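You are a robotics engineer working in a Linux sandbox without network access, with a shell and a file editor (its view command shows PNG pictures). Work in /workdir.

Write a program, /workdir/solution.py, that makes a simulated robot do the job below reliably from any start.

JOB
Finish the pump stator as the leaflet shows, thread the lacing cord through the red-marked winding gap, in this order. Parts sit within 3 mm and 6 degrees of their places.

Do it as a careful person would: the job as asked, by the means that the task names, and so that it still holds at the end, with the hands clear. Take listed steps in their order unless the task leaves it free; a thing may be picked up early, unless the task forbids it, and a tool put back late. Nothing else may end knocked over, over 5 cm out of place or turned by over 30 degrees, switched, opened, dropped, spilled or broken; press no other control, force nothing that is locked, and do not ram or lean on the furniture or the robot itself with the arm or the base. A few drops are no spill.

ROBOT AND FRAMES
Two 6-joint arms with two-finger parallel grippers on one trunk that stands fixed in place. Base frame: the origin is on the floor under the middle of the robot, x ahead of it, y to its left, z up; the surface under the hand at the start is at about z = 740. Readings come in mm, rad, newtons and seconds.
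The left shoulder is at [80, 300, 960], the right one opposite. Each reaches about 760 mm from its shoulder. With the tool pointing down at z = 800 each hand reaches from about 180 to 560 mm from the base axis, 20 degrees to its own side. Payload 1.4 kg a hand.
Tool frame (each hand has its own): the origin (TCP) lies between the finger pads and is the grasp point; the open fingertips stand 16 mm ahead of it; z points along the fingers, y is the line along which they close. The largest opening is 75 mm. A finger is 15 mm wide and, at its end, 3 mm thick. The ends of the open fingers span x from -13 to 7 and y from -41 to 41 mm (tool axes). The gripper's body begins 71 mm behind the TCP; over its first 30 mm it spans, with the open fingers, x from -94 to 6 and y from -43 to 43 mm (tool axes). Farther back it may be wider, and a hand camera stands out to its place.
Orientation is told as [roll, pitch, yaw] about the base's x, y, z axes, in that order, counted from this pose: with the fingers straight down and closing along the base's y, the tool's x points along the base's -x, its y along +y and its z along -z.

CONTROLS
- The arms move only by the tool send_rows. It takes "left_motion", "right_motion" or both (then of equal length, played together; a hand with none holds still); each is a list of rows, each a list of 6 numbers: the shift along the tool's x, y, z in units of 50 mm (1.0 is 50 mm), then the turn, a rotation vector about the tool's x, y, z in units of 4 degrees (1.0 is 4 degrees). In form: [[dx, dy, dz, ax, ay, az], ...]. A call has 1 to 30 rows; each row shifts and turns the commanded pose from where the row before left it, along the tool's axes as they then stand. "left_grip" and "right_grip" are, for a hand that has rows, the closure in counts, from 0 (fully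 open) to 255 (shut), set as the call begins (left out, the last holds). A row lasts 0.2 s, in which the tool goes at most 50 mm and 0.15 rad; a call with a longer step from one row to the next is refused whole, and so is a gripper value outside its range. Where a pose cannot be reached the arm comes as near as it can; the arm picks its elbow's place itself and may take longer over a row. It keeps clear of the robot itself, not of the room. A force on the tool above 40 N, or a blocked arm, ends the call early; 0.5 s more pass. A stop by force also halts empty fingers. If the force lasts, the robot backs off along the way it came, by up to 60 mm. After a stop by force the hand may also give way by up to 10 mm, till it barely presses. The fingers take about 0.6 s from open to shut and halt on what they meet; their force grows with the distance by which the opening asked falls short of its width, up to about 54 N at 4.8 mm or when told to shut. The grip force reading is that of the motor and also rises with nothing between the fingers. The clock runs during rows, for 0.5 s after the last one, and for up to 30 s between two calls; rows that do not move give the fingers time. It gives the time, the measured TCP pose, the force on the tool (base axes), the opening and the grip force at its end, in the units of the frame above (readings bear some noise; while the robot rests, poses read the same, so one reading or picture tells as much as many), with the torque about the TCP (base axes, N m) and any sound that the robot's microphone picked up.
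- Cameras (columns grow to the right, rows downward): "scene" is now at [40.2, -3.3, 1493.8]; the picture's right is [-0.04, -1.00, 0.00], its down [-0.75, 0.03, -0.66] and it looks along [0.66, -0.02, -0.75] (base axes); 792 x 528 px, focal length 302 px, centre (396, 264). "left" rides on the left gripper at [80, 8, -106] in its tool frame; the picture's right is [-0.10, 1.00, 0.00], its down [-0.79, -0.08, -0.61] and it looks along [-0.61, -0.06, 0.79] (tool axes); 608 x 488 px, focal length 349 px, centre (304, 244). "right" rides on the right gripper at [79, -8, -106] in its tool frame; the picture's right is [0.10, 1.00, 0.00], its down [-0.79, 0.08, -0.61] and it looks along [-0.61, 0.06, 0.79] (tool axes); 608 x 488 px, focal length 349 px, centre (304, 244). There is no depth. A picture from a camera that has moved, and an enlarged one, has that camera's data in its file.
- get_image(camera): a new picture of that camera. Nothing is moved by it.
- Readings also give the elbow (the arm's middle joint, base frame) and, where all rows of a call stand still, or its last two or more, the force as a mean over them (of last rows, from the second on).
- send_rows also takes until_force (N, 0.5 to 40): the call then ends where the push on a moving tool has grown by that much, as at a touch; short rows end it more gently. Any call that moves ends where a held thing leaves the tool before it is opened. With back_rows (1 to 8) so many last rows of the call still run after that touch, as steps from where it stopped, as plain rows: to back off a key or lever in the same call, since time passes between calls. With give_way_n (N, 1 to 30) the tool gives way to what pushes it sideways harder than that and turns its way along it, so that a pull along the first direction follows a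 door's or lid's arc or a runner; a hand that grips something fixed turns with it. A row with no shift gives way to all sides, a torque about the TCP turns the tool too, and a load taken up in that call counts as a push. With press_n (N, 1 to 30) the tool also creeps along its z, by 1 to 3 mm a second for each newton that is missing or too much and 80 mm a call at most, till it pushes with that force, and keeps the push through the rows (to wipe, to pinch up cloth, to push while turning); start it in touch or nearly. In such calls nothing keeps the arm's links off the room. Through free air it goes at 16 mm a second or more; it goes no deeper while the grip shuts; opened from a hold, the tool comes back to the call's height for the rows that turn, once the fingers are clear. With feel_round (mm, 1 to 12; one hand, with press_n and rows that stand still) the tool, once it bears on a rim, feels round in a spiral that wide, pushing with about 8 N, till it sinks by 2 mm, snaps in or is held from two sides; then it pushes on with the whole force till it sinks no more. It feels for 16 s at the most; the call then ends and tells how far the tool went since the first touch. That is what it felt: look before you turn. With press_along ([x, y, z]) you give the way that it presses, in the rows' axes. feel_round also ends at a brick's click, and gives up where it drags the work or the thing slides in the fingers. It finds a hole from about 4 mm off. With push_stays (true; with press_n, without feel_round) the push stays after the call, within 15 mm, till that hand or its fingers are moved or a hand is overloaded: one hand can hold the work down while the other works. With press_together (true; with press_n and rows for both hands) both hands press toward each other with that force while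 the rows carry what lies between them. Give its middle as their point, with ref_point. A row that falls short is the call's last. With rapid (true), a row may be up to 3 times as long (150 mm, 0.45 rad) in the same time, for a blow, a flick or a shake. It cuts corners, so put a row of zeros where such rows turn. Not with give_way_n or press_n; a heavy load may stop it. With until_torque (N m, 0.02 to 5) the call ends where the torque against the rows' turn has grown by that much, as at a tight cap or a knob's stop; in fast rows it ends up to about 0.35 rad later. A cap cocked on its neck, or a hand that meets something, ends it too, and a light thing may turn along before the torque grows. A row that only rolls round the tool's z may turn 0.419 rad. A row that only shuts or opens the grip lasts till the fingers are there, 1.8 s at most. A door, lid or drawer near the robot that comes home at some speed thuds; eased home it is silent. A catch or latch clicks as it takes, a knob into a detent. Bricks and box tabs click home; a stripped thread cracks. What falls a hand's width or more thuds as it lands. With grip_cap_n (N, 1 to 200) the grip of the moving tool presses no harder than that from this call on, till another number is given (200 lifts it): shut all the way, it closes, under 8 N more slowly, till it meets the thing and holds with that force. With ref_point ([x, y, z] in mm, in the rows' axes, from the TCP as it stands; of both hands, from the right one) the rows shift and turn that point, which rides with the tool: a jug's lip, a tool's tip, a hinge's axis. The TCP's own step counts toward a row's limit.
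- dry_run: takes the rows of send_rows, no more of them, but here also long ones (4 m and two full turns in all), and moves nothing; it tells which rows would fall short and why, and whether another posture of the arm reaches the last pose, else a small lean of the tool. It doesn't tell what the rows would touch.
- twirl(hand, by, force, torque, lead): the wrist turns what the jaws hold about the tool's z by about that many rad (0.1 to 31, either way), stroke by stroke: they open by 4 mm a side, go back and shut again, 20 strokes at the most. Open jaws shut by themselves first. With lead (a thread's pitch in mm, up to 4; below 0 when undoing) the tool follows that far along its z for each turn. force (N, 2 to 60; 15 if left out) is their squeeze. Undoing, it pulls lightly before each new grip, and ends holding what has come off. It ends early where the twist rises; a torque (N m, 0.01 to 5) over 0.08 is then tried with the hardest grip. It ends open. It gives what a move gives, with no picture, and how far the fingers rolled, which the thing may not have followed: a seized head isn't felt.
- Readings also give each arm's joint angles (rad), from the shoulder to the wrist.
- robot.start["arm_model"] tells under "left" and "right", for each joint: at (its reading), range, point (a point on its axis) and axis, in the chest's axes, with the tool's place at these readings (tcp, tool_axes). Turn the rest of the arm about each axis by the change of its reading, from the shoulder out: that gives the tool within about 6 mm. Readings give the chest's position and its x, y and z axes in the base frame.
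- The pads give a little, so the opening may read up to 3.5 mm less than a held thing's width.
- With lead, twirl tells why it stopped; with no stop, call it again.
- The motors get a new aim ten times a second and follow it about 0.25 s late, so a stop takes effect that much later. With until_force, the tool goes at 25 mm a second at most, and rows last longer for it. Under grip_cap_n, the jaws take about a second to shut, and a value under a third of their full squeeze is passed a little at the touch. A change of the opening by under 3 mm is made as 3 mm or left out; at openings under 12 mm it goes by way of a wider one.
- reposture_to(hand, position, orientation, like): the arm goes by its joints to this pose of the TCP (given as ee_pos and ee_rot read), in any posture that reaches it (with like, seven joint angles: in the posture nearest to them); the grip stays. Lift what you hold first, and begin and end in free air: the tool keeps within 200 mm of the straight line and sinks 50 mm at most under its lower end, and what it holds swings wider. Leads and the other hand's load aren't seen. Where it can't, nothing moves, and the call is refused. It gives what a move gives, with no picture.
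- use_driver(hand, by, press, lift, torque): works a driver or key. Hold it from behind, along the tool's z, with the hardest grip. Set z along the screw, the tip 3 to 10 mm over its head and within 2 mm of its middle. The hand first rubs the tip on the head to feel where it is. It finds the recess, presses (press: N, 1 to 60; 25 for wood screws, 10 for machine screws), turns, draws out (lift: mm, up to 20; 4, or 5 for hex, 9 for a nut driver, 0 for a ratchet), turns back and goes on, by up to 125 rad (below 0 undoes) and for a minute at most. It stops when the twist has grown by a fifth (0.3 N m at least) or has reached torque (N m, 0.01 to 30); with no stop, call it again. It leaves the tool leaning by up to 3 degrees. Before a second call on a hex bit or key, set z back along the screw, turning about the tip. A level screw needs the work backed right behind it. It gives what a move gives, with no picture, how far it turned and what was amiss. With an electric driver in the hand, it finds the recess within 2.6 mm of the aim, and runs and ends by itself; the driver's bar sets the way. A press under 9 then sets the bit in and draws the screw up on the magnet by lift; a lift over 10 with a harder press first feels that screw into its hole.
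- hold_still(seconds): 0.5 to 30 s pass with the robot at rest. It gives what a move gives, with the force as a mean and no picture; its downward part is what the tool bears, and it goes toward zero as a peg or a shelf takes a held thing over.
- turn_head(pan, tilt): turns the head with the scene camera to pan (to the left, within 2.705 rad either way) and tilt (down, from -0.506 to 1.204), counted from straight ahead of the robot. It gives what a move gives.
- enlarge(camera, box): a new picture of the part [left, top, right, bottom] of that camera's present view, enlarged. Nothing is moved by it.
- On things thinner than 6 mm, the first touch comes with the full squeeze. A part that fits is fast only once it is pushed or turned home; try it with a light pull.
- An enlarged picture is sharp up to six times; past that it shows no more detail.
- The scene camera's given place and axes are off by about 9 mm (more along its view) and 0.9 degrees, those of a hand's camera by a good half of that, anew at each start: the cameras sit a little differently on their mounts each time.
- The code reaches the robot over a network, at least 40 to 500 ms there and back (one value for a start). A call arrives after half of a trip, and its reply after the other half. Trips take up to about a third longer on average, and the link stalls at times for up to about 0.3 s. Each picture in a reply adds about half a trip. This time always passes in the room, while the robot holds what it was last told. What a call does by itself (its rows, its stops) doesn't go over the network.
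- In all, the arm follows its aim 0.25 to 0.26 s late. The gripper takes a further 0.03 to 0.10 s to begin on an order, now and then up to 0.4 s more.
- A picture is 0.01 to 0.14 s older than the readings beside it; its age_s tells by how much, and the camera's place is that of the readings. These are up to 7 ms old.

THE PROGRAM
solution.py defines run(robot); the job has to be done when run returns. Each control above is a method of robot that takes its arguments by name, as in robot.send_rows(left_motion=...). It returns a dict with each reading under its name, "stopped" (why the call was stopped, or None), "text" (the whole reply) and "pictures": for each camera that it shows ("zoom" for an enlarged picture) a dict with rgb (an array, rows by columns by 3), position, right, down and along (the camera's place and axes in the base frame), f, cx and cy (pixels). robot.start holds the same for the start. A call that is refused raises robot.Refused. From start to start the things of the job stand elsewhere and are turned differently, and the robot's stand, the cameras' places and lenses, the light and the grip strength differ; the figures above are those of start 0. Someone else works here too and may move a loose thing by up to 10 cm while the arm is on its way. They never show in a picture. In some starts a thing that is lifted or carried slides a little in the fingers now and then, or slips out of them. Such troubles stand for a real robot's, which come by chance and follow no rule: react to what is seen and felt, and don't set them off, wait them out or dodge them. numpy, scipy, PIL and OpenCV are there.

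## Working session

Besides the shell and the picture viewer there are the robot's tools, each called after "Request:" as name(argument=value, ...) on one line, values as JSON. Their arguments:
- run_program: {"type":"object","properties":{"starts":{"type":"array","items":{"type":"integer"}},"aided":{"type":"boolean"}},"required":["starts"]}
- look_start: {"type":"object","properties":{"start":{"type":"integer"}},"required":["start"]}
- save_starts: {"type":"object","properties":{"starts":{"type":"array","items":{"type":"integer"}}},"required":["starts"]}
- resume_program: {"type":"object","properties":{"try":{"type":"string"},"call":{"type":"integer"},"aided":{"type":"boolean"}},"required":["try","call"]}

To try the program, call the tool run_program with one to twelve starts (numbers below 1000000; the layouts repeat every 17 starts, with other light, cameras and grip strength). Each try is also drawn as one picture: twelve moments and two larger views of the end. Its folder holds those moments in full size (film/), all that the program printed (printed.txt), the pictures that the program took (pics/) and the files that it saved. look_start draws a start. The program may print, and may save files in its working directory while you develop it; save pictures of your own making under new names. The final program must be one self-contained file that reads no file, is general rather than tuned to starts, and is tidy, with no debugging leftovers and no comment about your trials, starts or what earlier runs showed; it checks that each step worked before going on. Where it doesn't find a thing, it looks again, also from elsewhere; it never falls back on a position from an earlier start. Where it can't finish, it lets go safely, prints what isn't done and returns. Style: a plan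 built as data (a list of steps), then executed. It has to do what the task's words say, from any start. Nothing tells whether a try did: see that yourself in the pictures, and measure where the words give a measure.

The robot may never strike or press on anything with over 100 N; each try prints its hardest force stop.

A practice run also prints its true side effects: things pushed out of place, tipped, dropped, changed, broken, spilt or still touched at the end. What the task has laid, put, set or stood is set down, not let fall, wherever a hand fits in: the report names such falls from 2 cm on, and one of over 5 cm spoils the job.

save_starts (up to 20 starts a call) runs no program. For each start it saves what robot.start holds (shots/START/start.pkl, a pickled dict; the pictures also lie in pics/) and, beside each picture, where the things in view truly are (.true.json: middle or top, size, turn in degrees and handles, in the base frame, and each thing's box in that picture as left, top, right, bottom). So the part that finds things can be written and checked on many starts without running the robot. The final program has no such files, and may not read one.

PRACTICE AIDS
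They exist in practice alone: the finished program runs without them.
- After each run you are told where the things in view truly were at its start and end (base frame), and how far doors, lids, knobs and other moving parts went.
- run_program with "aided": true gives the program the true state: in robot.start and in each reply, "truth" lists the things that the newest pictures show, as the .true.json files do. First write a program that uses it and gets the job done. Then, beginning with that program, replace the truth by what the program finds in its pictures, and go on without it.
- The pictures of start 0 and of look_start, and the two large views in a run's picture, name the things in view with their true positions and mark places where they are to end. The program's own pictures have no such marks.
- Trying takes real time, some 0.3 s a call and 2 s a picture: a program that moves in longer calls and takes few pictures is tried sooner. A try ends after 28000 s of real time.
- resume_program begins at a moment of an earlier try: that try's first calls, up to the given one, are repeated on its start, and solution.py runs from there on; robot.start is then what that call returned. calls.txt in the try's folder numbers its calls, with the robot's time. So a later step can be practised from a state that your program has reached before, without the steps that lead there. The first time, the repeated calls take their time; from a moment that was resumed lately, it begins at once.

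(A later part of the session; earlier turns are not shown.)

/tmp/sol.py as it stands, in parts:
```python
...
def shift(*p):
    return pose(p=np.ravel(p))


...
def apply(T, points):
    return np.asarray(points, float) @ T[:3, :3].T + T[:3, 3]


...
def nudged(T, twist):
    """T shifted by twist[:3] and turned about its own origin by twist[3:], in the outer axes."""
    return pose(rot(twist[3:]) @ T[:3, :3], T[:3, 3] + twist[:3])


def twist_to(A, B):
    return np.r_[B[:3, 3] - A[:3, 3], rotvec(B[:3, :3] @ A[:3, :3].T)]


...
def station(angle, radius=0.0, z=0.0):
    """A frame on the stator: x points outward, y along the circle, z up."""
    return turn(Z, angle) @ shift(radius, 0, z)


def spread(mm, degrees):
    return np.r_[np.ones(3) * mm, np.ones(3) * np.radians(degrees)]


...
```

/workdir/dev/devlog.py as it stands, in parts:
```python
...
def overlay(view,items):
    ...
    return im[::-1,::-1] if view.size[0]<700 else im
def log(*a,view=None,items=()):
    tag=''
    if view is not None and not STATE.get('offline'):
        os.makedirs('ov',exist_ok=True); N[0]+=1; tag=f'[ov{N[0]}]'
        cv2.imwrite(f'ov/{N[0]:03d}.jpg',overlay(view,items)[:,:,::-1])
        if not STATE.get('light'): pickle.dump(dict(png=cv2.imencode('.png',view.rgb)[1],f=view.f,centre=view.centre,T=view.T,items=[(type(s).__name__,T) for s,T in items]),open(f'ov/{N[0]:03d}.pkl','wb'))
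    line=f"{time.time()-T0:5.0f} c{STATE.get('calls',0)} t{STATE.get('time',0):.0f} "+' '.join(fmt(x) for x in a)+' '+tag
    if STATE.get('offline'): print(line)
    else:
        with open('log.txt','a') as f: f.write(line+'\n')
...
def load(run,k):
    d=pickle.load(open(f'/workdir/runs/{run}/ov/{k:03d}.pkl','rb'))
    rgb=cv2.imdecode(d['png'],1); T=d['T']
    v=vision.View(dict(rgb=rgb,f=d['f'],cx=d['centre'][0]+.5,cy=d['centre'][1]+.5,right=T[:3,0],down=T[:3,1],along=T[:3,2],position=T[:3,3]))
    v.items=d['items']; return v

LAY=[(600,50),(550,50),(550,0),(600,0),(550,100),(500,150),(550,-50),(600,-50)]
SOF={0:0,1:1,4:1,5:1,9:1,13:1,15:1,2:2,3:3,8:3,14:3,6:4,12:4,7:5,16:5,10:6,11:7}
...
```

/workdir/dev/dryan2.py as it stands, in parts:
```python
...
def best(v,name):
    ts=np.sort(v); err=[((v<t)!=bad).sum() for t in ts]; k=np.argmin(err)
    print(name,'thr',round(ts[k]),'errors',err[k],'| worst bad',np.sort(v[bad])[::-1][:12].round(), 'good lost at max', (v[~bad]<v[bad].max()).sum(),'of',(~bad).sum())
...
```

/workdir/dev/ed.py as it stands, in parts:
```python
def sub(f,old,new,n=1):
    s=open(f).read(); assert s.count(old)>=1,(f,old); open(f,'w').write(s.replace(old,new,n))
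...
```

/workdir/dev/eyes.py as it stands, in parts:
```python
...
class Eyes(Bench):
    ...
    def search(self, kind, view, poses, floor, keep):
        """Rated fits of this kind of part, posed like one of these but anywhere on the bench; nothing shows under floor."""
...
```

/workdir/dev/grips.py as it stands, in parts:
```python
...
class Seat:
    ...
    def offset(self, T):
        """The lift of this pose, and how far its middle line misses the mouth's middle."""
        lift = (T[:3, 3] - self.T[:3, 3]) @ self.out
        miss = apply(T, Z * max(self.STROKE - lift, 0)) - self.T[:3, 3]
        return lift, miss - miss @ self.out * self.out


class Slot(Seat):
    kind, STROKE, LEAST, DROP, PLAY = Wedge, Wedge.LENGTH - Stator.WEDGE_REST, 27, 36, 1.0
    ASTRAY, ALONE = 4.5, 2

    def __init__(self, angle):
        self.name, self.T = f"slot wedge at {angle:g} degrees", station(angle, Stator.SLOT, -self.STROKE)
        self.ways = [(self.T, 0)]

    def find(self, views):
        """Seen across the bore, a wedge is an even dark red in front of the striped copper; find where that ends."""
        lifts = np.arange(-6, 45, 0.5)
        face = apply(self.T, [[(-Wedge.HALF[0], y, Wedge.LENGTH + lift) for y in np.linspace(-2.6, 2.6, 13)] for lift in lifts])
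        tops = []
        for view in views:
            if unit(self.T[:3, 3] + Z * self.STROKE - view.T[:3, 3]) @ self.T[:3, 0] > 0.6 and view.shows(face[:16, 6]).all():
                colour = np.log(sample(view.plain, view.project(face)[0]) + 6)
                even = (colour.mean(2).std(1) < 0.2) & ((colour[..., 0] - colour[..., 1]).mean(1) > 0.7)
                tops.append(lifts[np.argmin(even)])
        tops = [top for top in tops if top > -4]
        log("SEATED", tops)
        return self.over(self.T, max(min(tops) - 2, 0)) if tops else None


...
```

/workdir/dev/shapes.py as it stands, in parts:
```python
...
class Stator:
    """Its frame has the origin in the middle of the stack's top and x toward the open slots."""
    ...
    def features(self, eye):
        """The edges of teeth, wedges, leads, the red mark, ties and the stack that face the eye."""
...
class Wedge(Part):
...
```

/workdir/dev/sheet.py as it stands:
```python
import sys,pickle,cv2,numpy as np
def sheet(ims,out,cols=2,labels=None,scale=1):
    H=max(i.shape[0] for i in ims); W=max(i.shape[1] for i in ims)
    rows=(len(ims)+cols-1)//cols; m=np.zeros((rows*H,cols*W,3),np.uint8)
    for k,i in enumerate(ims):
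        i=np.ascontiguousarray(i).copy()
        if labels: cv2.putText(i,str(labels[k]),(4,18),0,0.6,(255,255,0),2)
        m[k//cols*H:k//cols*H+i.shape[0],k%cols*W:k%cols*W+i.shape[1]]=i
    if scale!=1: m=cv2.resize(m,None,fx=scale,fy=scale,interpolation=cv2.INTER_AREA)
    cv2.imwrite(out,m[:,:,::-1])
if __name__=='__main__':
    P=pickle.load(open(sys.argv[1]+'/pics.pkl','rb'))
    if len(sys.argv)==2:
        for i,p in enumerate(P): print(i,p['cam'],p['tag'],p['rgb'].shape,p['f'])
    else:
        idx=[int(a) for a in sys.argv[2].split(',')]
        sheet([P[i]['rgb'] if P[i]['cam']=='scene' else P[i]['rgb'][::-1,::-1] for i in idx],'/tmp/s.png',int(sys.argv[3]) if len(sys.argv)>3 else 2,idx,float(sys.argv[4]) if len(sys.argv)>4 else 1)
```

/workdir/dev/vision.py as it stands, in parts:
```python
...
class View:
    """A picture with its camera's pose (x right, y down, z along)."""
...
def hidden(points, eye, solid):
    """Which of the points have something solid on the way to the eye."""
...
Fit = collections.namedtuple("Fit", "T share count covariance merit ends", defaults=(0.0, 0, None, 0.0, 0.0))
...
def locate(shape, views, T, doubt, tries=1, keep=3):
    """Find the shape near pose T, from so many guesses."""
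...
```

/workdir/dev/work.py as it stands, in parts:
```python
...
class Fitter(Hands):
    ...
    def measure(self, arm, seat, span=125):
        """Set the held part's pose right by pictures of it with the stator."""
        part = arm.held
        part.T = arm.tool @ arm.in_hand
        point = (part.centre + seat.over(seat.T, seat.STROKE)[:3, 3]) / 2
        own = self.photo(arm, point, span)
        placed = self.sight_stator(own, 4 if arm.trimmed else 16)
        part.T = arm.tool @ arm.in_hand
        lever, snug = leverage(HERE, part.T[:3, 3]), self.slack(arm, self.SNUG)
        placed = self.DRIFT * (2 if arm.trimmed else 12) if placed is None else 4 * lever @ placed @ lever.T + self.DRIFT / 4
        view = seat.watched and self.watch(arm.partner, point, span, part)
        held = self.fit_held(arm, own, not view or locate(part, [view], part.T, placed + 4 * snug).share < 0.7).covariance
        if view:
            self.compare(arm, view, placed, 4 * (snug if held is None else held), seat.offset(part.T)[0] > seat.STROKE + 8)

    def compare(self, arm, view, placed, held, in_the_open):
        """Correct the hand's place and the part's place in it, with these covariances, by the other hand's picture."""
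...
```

```bash
cd /workdir/dev; sed -n '/^class Stator/,/^class [A-Z]/p' shapes.py | head -120; sed -n '/^Fit = /,$p' vision.py
```

```text
class Stator:
    """Its frame has the origin in the middle of the stack's top and x toward the open slots."""

    PITCH = 22.5
    BORE, TOOTH, OUTSIDE = 40.9, 6.23, 75.0
    RING = (50.0, 70.0, 16.0, 31.0)
    SLOT, WEDGE_TOP, WEDGE_REST = 44.4, 11.0, 9.0
    GROOVE, GROOVE_FLOOR, GROOVE_PLAY = 60.0, 18.5, 1.25
    LEAD, COLLAR_TOP, LEAD_TOP, COLLAR, WIRE = 66.0, 39.0, 93.0, 4.25, 1.4
    LEADS = {"blue": 112.5, "yellow": 90.0, "red": 67.5}
    OPEN_SLOTS = (-56.25, -33.75, -11.25, 11.25, 33.75, 56.25)
    POCKETS = (22.5, -22.5, -67.5)
    TIES = (45, 0, -45, -90, 135, 157.5, 180, -157.5)
    GAP, KNOT = -135.0, (-63.0, -33.0, 24.0)
    MARK = (4.55, 16.5, 62.0)
    POSTS = (180, 60, -60)
    TIE = (1.8, 49.0, 71.0, 32.0)

    def __init__(self):
        self.spots = np.vstack([line(station(angle, self.LEAD, 36)[:3, 3], station(angle, self.LEAD, 92)[:3, 3], 3)
                                for angle in self.LEADS.values()])
        self.wedged = {a for a in np.arange(-168.75, 180, self.PITCH) if a not in self.OPEN_SLOTS}

    def solid(self, points):
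        x, y, z = points.T
        radius, angle = np.hypot(x, y), np.degrees(np.arctan2(y, x))
        beside = np.abs(np.radians(angle % self.PITCH - self.PITCH / 2)) * radius
        inner, outer, low, high = self.RING
        stack = (z < -0.3) & (radius > self.BORE + 0.8) & (radius < self.OUTSIDE - 0.4)
        ring = ((radius - (inner + outer) / 2) / 10.8) ** 4 + ((z - (low + high) / 2) / 8.3) ** 4 < 1
        legs = (z > 0) & (z < high - 5) & (radius > 48.5) & (radius < 61) & (beside < 4.3 + np.maximum(z - 8, 0) / 2)
        wedges = (z < self.WEDGE_TOP - 0.4) & (np.abs(radius - self.SLOT) < 1.2) & (beside < 4.2)
        return stack | ring | legs | (wedges & np.isin(self.slot_of(points), list(self.wedged)))

    def distance(self, points):
        flat = np.c_[np.hypot(points[:, 0], points[:, 1]), points[:, 2]]
        found = [box_distance(flat, (58, -45), (17, 45)), box_distance(flat, (60, 23.5), (6.5, 4)) - 4.5,
                 box_distance(flat, (54, 8), (7, 8)), box_distance(flat, (47, -91), (47, 4))]
        found += [box_distance(apply(inv(station(angle)), points), (85, 0, -58), (12, 10, 35)) for angle in self.POSTS]
        found.append(self.lead_distance(points))
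        found.append(np.where(np.isin(self.slot_of(points), list(self.wedged)),
                              box_distance(flat, (self.SLOT, 0), (1.6, self.WEDGE_TOP)), np.inf))
        return np.min(found, 0)

    def lead_distance(self, points):
        feet = [station(angle, self.LEAD)[:3, 3] for angle in self.LEADS.values()]
        return np.min([rod_distance(points, foot + Z * 31, foot + Z * top, radius)
                       for foot in feet for top, radius in ((self.LEAD_TOP - 1.5, 1.5), (36, self.COLLAR))], 0)

    def slot_of(self, points):
        return (np.degrees(np.arctan2(points[:, 1], points[:, 0])) // self.PITCH + 0.5) * self.PITCH

    def features(self, eye):
        """The edges of teeth, wedges, leads, the red mark, ties and the stack that face the eye."""
        def facing(T, sign):
            return sign * apply(inv(T), eye)[0] > 0.3 * np.linalg.norm(eye[:2] - T[:2, 3])

        for angle in np.arange(0, 360, self.PITCH):
            T, w = station(angle, self.BORE), self.TOOTH
            if facing(T, -1):
                yield moved(T, edge((0, 1 - w, 0), (0, w - 1, 0), Z, DARK, 1.2))
                for side in (-1, 1):
                    yield moved(T, edge((0, side * w, -1), (0, side * w, -25), side * Y, DIM, 2))
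        for angle in self.wedged:
            T = station(angle, self.SLOT)
            yield moved(T, box_edges(apply(inv(T), eye), (1.5, 4.5), 2, self.WEDGE_TOP, RED, foot=False))
        for colour, angle in self.LEADS.items():
            centre = station(angle, self.LEAD)[:3, 3]
            cue = {"blue": BLUE, "yellow": (-1.0, 1.4, -0.3, 0), "red": (0.4, -1.4, 1.0, 0)}[colour]
            yield flanks(eye, centre, self.COLLAR, self.COLLAR_TOP - 7, self.COLLAR_TOP - 1, cue, 0.7)
            yield flanks(eye, centre, self.WIRE, self.COLLAR_TOP + 3, self.LEAD_TOP - 2, EITHER, 2)
            away = unit(np.r_[centre[:2] - eye[:2], 0]) * np.sign(eye[2] - self.LEAD_TOP)
            top, across = centre + Z * self.LEAD_TOP + away * 0.8, np.cross(Z, away) * 0.5
            yield edge(top - across, top + across, Z + away, EITHER, 0.2)
        half, drop, start = self.MARK
        for radius, sign in ((self.OUTSIDE + 0.1, 1), (self.BORE - 0.1, -1)):
            T = station(self.GAP, radius)
            if facing(T, sign):
                for side in (-1, 1):
                    yield moved(T, edge((0, side * half, -1), (0, side * half, 1 - drop), side * Y, RED, 1))
                yield moved(T, edge((0, 1 - half, -drop), (0, half - 1, -drop), -Z, RED, 0.4))
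        if eye[2] > 15:
            T = station(self.GAP)
            yield moved(T, edge((start, 1 - half, 0), (start, half - 1, 0), -X, RED, 0.6))
            for side in (-1, 1):
                yield moved(T, edge((start + 1, side * half, 0), (74, side * half, 0), side * Y, RED, 1))
            rim = arc(self.OUTSIDE, 0, (1, 0), EITHER, 3)
            yield rim[(unit(eye - rim[:, :3]) * rim[:, 6:9]).sum(1) < 0]
        for angle in self.TIES:
            T = station(angle)
            half, inner, outer, top = self.TIE
            sight = unit(apply(inv(T), eye) - (60, 0, top))
            for side in (-1, 1):
                if sight[2] > 0.3 and abs(sight[1]) < 1.2 * sight[2]:
                    yield moved(T, edge((56, side * half, top), (64, side * half, top), side * Y, WHITE, 1.2))
                for radius, sign in ((inner, -1), (outer, 1)):
                    if sign * sight[0] > 0.6:
                        yield moved(T, edge((radius, side * half, 20), (radius, side * half, 27), side * Y, WHITE, 1.2))
        if np.hypot(*eye[:2]) > self.OUTSIDE + 5:
            yield flanks(eye, np.zeros(3), self.OUTSIDE, -25, -1, EITHER, 1.5)

    def edges(self, eye):
        rows = np.vstack(list(self.features(eye)))
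        return rows[~hidden(rows[:, :3], eye, self.solid)]


def box_edges(eye, half, low, high, cue, foot=True, trim=0.8, step=1.5):
    """The contour of an upright box."""
    lows, highs = np.r_[-half[0], -half[1], low], np.r_[half[0], half[1], high]
    rows = []
    for along in range(3):
        i, j = (along + 1) % 3, (along + 2) % 3
        for si in (-1, 1):
            for sj in (-1, 1):
                corner = np.where(np.eye(3)[i] * si + np.eye(3)[j] * sj > 0, highs, lows)
                on_foot = along != 2 and corner[2] == low
                if ((eye[i] - corner[i]) * si > 0) != ((eye[j] - corner[j]) * sj > 0) and (foot or not on_foot):
                    a, b = corner.copy(), corner.copy()
                    a[along], b[along] = lows[along] + trim, highs[along] - trim
                    rows.append(edge(a, b, np.eye(3)[i] * si + np.eye(3)[j] * sj, cue, step))
Fit = collections.namedtuple("Fit", "T share count covariance merit ends", defaults=(0.0, 0, None, 0.0, 0.0))


def refine(shape, views, T, doubt, reaches=(10, 6, 4, 2.5, 2), prior=None):
    """Pull the shape's edges onto the pictures' edges; doubt tells how far it may stray from prior."""
    prior = T if prior is None else prior
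    stiffness = np.diag(1 / doubt ** 2) if doubt.ndim == 1 else np.linalg.inv(doubt)
    result = Fit(T)
    for reach in reaches:
        matches = []
        for view in views:
            local = seen_edges(shape, T, view)
            if len(local) >= 4:
                edges = moved(T, local)
                pixels, normals, _ = image_edges(view, edges)
                offsets, strength = seek_edges(view, edges, reach)
                matches.append((view, local[:, :3], normals, (pixels * normals).sum(1) + offsets, strength))
        if not matches:
            return result
        strength = np.concatenate([match[4] for match in matches])
        for scale in (reach, reach / 2, reach / 3, max(reach / 5, 0.5)):
            rows, misses = [], []
            for view, local, normals, found, _ in matches:
                points = apply(T, local)
                pixels, depth = view.project(points)
                lean = -(normals * (pixels - view.centre)).sum(1) / view.f
                push = (np.c_[normals, lean] @ view.T[:3, :3].T) * (view.f / depth)[:, None]
                rows.append(np.hstack([push, np.cross(points - T[:3, 3], push)]))
                misses.append(found - (pixels * normals).sum(1))
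            rows, misses = np.vstack(rows), np.concatenate(misses)
            weights = np.where(strength > 0.15, strength, 0) / (1 + (misses / scale) ** 2) ** 2
            weights = weights / max(1.5, reach / 2) ** 2
            normal = rows.T @ (rows * weights[:, None]) + stiffness
            T = nudged(T, np.linalg.solve(normal, rows.T @ (misses * weights) + stiffness @ twist_to(T, prior)))
        good = (strength > 0.2) & (np.abs(misses) < 1.2)
        merits = np.minimum(strength / 0.4, 1) / (1 + misses ** 2)
        normals = np.vstack([match[2] for match in matches])
        endwise = (normals @ np.linalg.eigh(normals.T @ normals)[1][:, 0]) ** 2
        result = Fit(T, good.mean(), int(good.sum()), np.linalg.inv(normal),
                     merits.sum() / (len(merits) + 4), merits @ endwise / (endwise.sum() + 2))
    return result


def slide(shape, view, T, reach, blur=1.5):
    """Shift the shape across the picture, by up to reach pixels, to where its edges suit best."""
    edges = seen_edges(shape, T, view)
    if len(edges) < 8:
        return 0.0, T
    edges = moved(T, edges[::len(edges) // 250 + 1])
    pixels, normals, depth = image_edges(view, edges)
    if blur not in view.blurred:
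        view.blurred[blur] = cv2.GaussianBlur(view.shades, (0, 0), blur * 0.7)
    smooth = view.blurred[blur]
    steps = np.arange(-reach, reach + 1, blur * 1.3)
    shifts = np.stack(np.meshgrid(steps, steps), -1).reshape(-1, 2)
    spots, across = pixels[:, None] + shifts, normals[:, None] * blur * 1.2
    suits = saturated(contrast(sample(smooth, spots - across) - sample(smooth, spots + across), edges[:, 9:]))
    score = suits.mean(0) * (1 - 0.15 * (shifts ** 2).sum(1) / reach ** 2)
    best = score.argmax()
    middle = pixels.mean(0)
    way = (view.ray(middle + shifts[best]) - view.ray(middle)) * depth.mean()
    return score[best], shift(way) @ T


def best_fit(shape, views, guesses, stray, prior, doubt, keep=3):
    """Slide the guesses over the first view by up to stray mm, and refine the best of them."""
    view = views[0]
    reach = float(np.clip(stray * view.f / np.linalg.norm(prior[:3, 3] - view.T[:3, 3]), 6, 150))
    blur = max(1.5, reach / 26)
    slid = sorted((slide(shape, view, guess, reach, blur) for guess in guesses), key=lambda s: -s[0])
    reaches = (5 * blur, 3.5 * blur, 2.5 * blur, 4, 2.5, 2)
    fits = [refine(shape, views, guess, doubt, reaches, prior) for _, guess in slid[:keep]]
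    return max(fits, key=lambda fit: fit.merit, default=Fit(prior))


def locate(shape, views, T, doubt, tries=1, keep=3):
    """Find the shape near pose T, from so many guesses."""
    covariance = np.diag(doubt ** 2) if doubt.ndim == 1 else doubt
    sight = unit(T[:3, 3] - views[0].T[:3, 3])
    chance = np.random.default_rng(len(views) + tries)
    guesses = [T]
    for depth in np.linspace(-2, 2, tries - 1) * np.sqrt(sight @ covariance[:3, :3] @ sight):
        guesses.append(nudged(T, np.r_[sight * depth, chance.multivariate_normal(np.zeros(6), covariance)[3:]]))
    return best_fit(shape, views, guesses, 2.5 * np.sqrt(np.diag(covariance)[:3].max()), T, doubt, keep)


def slopes_of(view, cue):
    """How steeply the cue falls in each of 16 directions, at half the picture's size and with a margin."""
    smooth = cv2.GaussianBlur(view.shades @ np.float32(cue), (0, 0), 1.5)
    dx, dy = (cv2.Sobel(smooth, cv2.CV_32F, k, 1 - k)[::2, ::2] / 2 for k in (1, 0))
    return [np.pad(saturated(np.maximum(-dx * float(np.cos(a)) - dy * float(np.sin(a)), 0)), 150) for a in np.arange(16) * np.pi / 8]


def scan(view, slopes, edges, middle, count):
    """The scores and level shifts with which these edges suit the picture best, in an upright strip of it round their middle."""
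    edges = edges[::len(edges) // 90 + 1]
    pixels, normals, _ = image_edges(view, edges)
    centre = view.project(middle)[0]
    left, right = (np.clip(centre[0] + np.array([-0.12, 0.12]) * view.size[0], 0, view.size[0]) / 2).astype(int)
    score = np.zeros((view.size[1] // 2, right - left), np.float32)
    ways = np.round(np.arctan2(normals[:, 1], normals[:, 0]) * 8 / np.pi).astype(int) % 16
    for (column, row), way in zip(np.clip((pixels - centre) / 2 + 150, 0, 300).round().astype(int), ways):
        score += slopes[way][row:row + len(score), column + left:column + right]
    rows, columns = np.nonzero(score == cv2.dilate(score, np.ones((15, 15), np.uint8)))
    return [(score[rows[k], columns[k]] / len(ways), view.at_height((2 * (left + columns[k]), 2 * rows[k]), middle[2]) - middle)
            for k in np.argsort(-score[rows, columns])[:count]]
```

```bash
cd /workdir/dev; cat > /tmp/t.py <<'E'
import devlog,json,glob; devlog.STATE['offline']=1
from job import *
from sheet import sheet
def view(k):
    j=json.load(open(f'/workdir/runs/067_start373/pics/{k}_zoom.json')); j['rgb']=cv2.imread(f'/workdir/runs/067_start373/pics/{k}_zoom.png')[:,:,::-1].copy()
    v=View({a:(np.array(b) if isinstance(b,list) else b) for a,b in j.items()}); v.T=shift(-495,-145,-835)@v.told; return v
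st=Stator(); st.wedged|=set(Stator.OPEN_SLOTS[1:])
ims=[];E=HERE
for k in (284,291,295,297,311):
    v=view(k); raw=v.T; v.T=E@raw
    f=locate(st,[v],HERE,spread(10,2) if k==284 else spread(4,.6),40,8)
    if k==284:
        v.T=inv(f.T)@v.T; f=locate(st,[v],HERE,spread(4,1),24,8)
    v.T=inv(f.T)@v.T; E=v.T@inv(raw)
    W=station(-56.25,38.8,{284:45,291:11}.get(k,5))
    w=locate(Wedge(W),[v],W,spread(4,2),12) if k<300 else Fit(W)
    print(k,round(f.share,2),f.count,'cam',v.T[:3,3],'wedge',round(w.share,2),round(w.ends,2),apply(inv(station(-56.25))@w.T,[(0,0,0),(0,0,62)]).ravel(),'in cam',apply(inv(v.T)@w.T,[(0,0,0),(0,0,62)]).ravel())
    ims.append(devlog.overlay(v,[(st,HERE),(Wedge(W),w.T)]).copy())
sheet(ims[:4:3],'/tmp/s.png',2)
E
./py /tmp/t.py
```

```text
284 0.66 75 cam [-54.2   79.81  96.01] wedge 0.95 0.9 [ 45.36  -3.48  38.26  46.13  -4.05 100.26] in cam [ -6.87 -60.19 140.67  -1.61   1.55 142.68]
291 0.34 116 cam [-51.47  87.16  70.35] wedge 0.78 0.69 [40.6   0.72 13.46 41.1  -0.24 75.45] in cam [ -6.95 -60.12 140.25  -1.46   1.6  142.36]
295 0.38 129 cam [-49.08  87.53  60.24] wedge 0.8 0.76 [42.18  1.24  5.5  42.76  0.63 67.5 ] in cam [ -6.87 -60.09 140.03  -1.59   1.6  143.16]
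297 0.38 119 cam [-49.59  88.09  58.44] wedge 0.83 0.89 [41.73  0.55  4.14 42.3   0.02 66.14] in cam [ -6.75 -60.09 140.2   -1.64   1.61 143.49]
311 0.47 147 cam [-49.42  88.72  70.13] wedge 0.0 0.0 [38.8 -0.   5.  38.8 -0.  67. ] in cam [ -6.92 -71.18 137.13  -2.06  -9.44 139.97]
```

View /tmp/s.png

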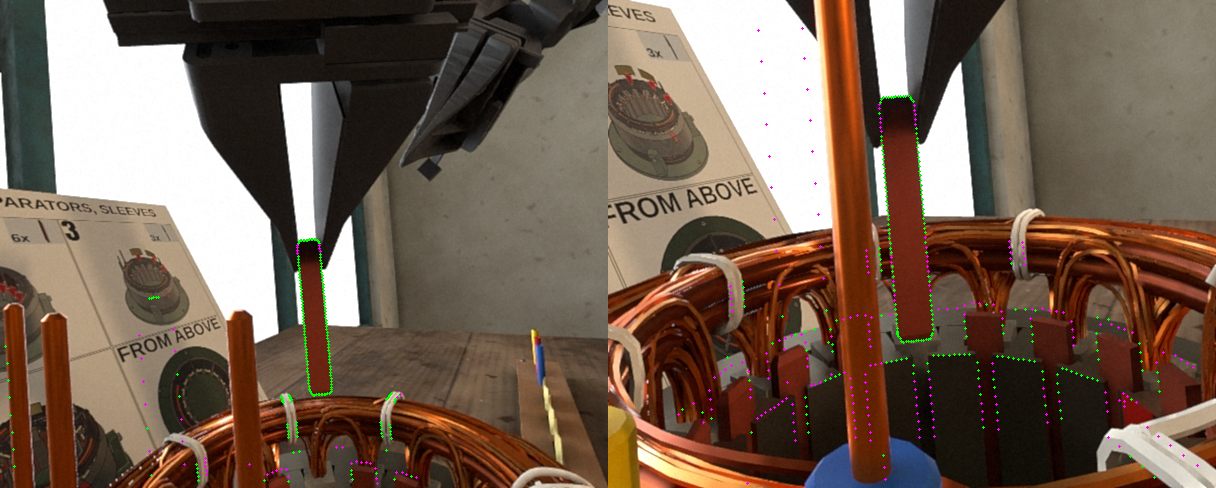

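```bash
cd /workdir/dev; cat > /tmp/t2.py <<'E'
import glob,re,sys,numpy as np,collections
M=collections.defaultdict(list); low=[]
for n in ('049','050','052'):
  for f in sorted(glob.glob(f'/workdir/runs/{n}_*/log.txt')):
    step=-1; st=[]; 
    for l in open(f):
        m=re.search(r'===== (\d+)',l)
        if m: step=int(m[1])
        if '  lead' in l or ' AT ' in l:
            if ' AT ' in l and st: own=st[0]
            st=[]
        m=re.search(r' stator (left|right) (\S+) (\d+)',l)
        if m: st.append((float(m[2]),int(m[3])))
        m=re.search(r'ENTRY (\w+)',l)
        if m:
            M[step].append(own)
            if own[0]<0.47: low.append((f.split('start')[1][:-8],step,own,m[1][0]))
for k in sorted(M): a=np.array(M[k]); print(k,len(a),np.percentile(a[:,0],[0,10,50,90]).round(2),np.percentile(a[:,1],[0,10,50]))
print(low)
E
./py /tmp/t2.py; cat > /tmp/t.py <<'E'
import devlog,json,glob; devlog.STATE['offline']=1
from job import *
from sheet import sheet
def view(k):
    j=json.load(open(f'/workdir/runs/067_start373/pics/{k}_zoom.json')); j['rgb']=cv2.imread(f'/workdir/runs/067_start373/pics/{k}_zoom.png')[:,:,::-1].copy()
    v=View({a:(np.array(b) if isinstance(b,list) else b) for a,b in j.items()}); v.T=shift(-495,-145,-835)@v.told; return v
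st=Stator(); st.wedged|=set(Stator.OPEN_SLOTS[1:])
ims=[];E=HERE; rng=np.random.default_rng(0)
for k in (311,297,295,291,284):
    v=view(k); raw=v.T; best=None
    for rnd in range(3 if k==311 else 1):
      for i in range(12):
        v.T=nudged(HERE,rng.normal(0,spread(3,1.5))*(i>0)*(1 if k==311 and rnd==0 else .4))@E@raw
        f=locate(st,[v],HERE,spread(5,1.5),6,3)
        if best is None or f.merit>best[0].merit: best=(f,inv(f.T)@v.T)
      f,v.T=best; E=v.T@inv(raw)
    W=station(-56.25,38.8,{284:38,291:11}.get(k,5))
    w=locate(Wedge(W),[v],W,spread(4,2),12) if k<300 else Fit(W)
    print(k,round(f.share,2),f.count,'cam',v.T[:3,3],'wedge',round(w.share,2),round(w.ends,2),apply(inv(station(-56.25))@w.T,[(0,0,0),(0,0,62)]).ravel(),twist_to(HERE,E))
    ims.append(devlog.overlay(v,[(st,HERE),(Wedge(W),w.T)]).copy())
sheet([ims[4],ims[1]],'/tmp/s.png',2)
E
./py /tmp/t.py
```

```text
5 41 [0.56 0.67 0.73 0.84] [124. 139. 249.]
6 37 [0.33 0.56 0.64 0.72] [ 20.   38.6 210. ]
7 37 [0.58 0.62 0.7  0.73] [103.  134.4 195. ]
8 36 [0.58 0.6  0.66 0.7 ] [100.  120.5 151. ]
9 38 [0.49 0.56 0.64 0.71] [ 91.  113.6 158.5]
10 37 [0.42 0.46 0.53 0.58] [ 97.  109.4 144. ]
11 38 [0.49 0.57 0.62 0.75] [ 85.  100.7 123.5]
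12 37 [0.63 0.71 0.79 0.86] [117.  142.6 200. ]
13 36 [0.54 0.6  0.67 0.75] [ 51.   93.  122.5]
14 43 [0.56 0.71 0.89 0.98] [53. 60. 86.]
15 48 [0.78 0.85 0.93 0.97] [56.  62.1 75. ]
16 42 [0.56 0.67 0.8  0.95] [42.  53.1 75. ]
18 35 [0.56 0.63 0.8  0.87] [55. 64. 77.]
[('194', 10, (0.42, 100), 'T'), ('201', 10, (0.44, 142), 'T'), ('218', 6, (0.33, 20), 'T'), ('228', 10, (0.44, 139), 'T'), ('245', 10, (0.42, 124), 'T')]
311 0.47 145 cam [-46.38  90.73  72.68] wedge 0.0 0.0 [38.8 -0.   5.  38.8 -0.  67. ] [-3.11  4.36 -9.33 -0.01  0.03 -0.  ]
297 0.43 149 cam [-45.91  90.64  61.03] wedge 0.79 0.89 [40.71  0.76  4.62 41.4   0.7  66.61] [-2.92  4.3  -9.03 -0.01  0.03  0.  ]
295 0.47 170 cam [-44.58  90.37  62.42] wedge 0.79 0.74 [41.48  1.33  5.89 42.22  1.41 67.89] [-3.19  3.99 -8.88 -0.01  0.03  0.  ]
291 0.45 156 cam [-45.89  90.77  71.39] wedge 0.76 0.7 [40.05  1.03 13.77 40.79  0.91 75.77] [-3.62  3.73 -9.14 -0.01  0.03  0.  ]
284 0.69 110 cam [-48.83  87.32  98.55] wedge 0.95 0.89 [ 42.03  -2.65  40.91  42.73  -2.02 102.91] [-4.5   3.97 -8.37 -0.02  0.03  0.01]
```

View /tmp/s.png

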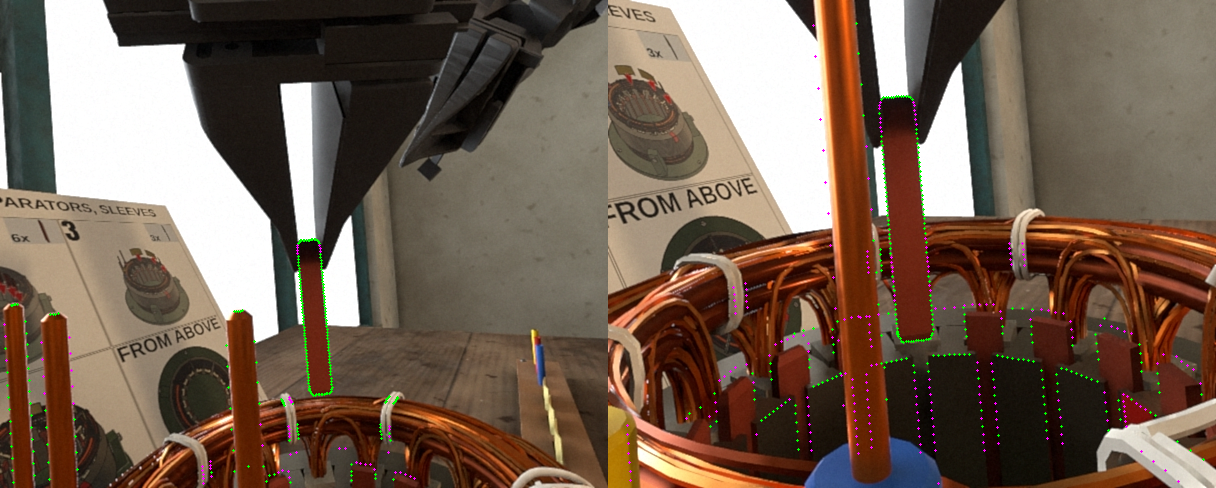

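```bash
cd /workdir/dev; grep -n "^def hidden" -A12 vision.py; sed -n '/^class Wedge/,/^class [A-Z]/p' shapes.py; sed -n '/^# A cue/,/^class /p' vision.py; cat > /tmp/e.py <<'E'
from ed import *
sub('shapes.py','''    def edges(self, eye):
        rows = np.vstack(list(self.features(eye)))
        return rows[~hidden(rows[:, :3], eye, self.solid)]
''','''    def behind_leads(self, points, eye):
        rays, behind = points - eye, np.zeros(len(points), bool)
        lengths = np.hypot(rays[:, 0], rays[:, 1])
        for angle in self.LEADS.values():
            foot = station(angle, self.LEAD)[:3, 3]
            along = rays[:, :2] @ (foot - eye)[:2] / lengths
            x, y, z = (eye + rays * (along / lengths)[:, None] - foot).T
            radius = np.where(z < self.COLLAR_TOP, self.COLLAR, self.WIRE) + 0.3
            behind |= (along > 0) & (along < lengths - 6) & (z < self.LEAD_TOP) & (z > self.RING[3]) & (np.hypot(x, y) < radius)
        return behind

    def edges(self, eye):
        rows = np.vstack(list(self.features(eye)))
        return rows[~hidden(rows[:, :3], eye, self.solid) & ~self.behind_leads(rows[:, :3], eye)]
''')
sub('grips.py','ASTRAY, ALONE = 4.5, 2','ASTRAY, ALONE = 4.5, 0')
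sub('work.py','''        if view:
            self.compare(arm, view, placed, 4 * (snug if held is None else held), seat.offset(part.T)[0] > seat.STROKE + 8)
''','''        log("MEAS own", seat=seat, part=part)
        if view:
            self.compare(arm, view, placed, 4 * (snug if held is None else held), seat.offset(part.T)[0] > seat.STROKE + 8)
            log("MEAS both", seat=seat, part=part)
''')
sub('devlog.py','''def log(*a,view=None,items=()):
    tag=''
''','''def log(*a,view=None,items=(),seat=None,part=None):
    tag=''
    if seat is not None and not STATE.get('offline'):
        S=np.r_[LAY[SOF[int(os.getcwd().split('start')[-1].split('_')[0])%17]],840]-5
        ts=STATE.get('truth',[]); ts=ts if isinstance(ts,list) else ts['things']
        cs=[np.array(t['centre'])-S for t in ts if t['name'].split()[-1]==part.NAME.split()[-1]]
        c=min(cs,key=lambda c:np.linalg.norm(c-part.centre),default=None)
        o=seat.T[:3,3]*(1,1,0); o=o/np.linalg.norm(o); R=np.array([o,np.cross((0,0,1),o),(0,0,1)])
        a=(*a,'lift',seat.offset(part.T)[0]-seat.STROKE,'err',R@(part.centre-c) if c is not None and np.linalg.norm(part.centre-c)<14 else None)
''')
E
./py /tmp/e.py; ./py /tmp/t.py | cut -c1-150; echo '{"all":{"limit":9000,"stop":11}}' > drive.json
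```

```text
58:def hidden(points, eye, solid):
59-    """Which of the points have something solid on the way to the eye."""
60-    span = np.linalg.norm(eye - points, axis=1)
61-    steps = np.r_[np.arange(2, 20, 1.5), np.arange(20, 150, 3.0), np.arange(150, 420, 9.0)]
62-    steps = steps[steps < span.max(initial=0) - 20]
63-    if not len(steps):
64-        return np.zeros(len(points), bool)
65-    spots = points[:, None] + unit(eye - points)[:, None] * steps[:, None]
66-    return (solid(spots.reshape(-1, 3)).reshape(spots.shape[:2]) & (steps < span[:, None] - 20)).any(1)
67-
68-
69-def sample(image, pixels):
70-    flat = pixels.reshape(-1, pixels.shape[-2], 2).astype(np.float32)
class Wedge(Part):
    NAME, CUE, HALF, LENGTH = "slot wedge", (1.0, -1.4, 0, 0), (1.5, 4.5), 62.0
    FOOT, RACK, SHOWN = 8.0, 28.0, (55, 62)
    CORNERS = np.vstack([level_ring((1, 3.5), 0), level_ring(HALF, 2), level_ring(HALF, 60), level_ring((1, 3.5), 62)])


class Sleeve(Part):
# A cue weighs a pixel's four shades so that the inside of an edge scores high.
DARK, DIM = (-0.6, -0.25, -0.15, 0), (-1.6, -0.2, -0.2, 0)
RED, BLUE, YELLOW = (1.3, -1.3, 0, 0), (-0.8, 0, 0.8, 0), (0, 1.0, -1.0, 0)
COPPER, WHITE, STRAW, EITHER = (0.8, 0, -0.8, 0), (-0.6, 0, 0.8, 0), (0, 0, 0, 1.0), (0, 0, 0, 0)


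def shades(rgb):
    """The logarithms of red, green and blue, and the likeness to pale yellow paper, which the sun may bleach to white."""
    levels = np.log(rgb + 12)
    warm, yellow = levels[..., 0] - levels[..., 1], levels[..., 1] - levels[..., 2]
    straw = np.maximum(yellow - np.abs(warm - 0.05) - 1.5 * np.maximum(warm - 0.3, 0) - 0.05, 0)
    glare = np.clip((rgb[..., :2].min(-1) - 215) / 30, 0, 1)
    return np.concatenate([levels, (1.5 * straw + 0.25 * glare)[..., None]], -1)


class View:
311 0.49 133 cam [-46.33  90.64  73.07] wedge 0.0 0.0 [38.8 -0.   5.  38.8 -0.  67. ] [-3.15  4.47 -9.18 -0.01  0.03 -0.  ]
297 0.47 144 cam [-45.92  90.65  61.03] wedge 0.79 0.89 [40.7   0.77  4.62 41.39  0.69 66.62] [-2.92  4.31 -9.02 -0.01  0.03  0.  ]
295 0.5 157 cam [-45.06  90.58  62.37] wedge 0.79 0.74 [41.15  1.49  6.04 41.87  1.46 68.04] [-3.29  4.28 -8.8  -0.01  0.03  0.  ]
291 0.51 151 cam [-45.93  91.11  71.02] wedge 0.76 0.7 [39.9   1.13 13.82 40.62  1.1  75.82] [-3.62  3.81 -9.22 -0.02  0.03  0.  ]
284 0.68 107 cam [-48.82  87.32  98.54] wedge 0.95 0.89 [ 42.04  -2.65  40.92  42.74  -2.03 102.91] [-4.48  3.97 -8.37 -0.02  0.03  0.01]
```

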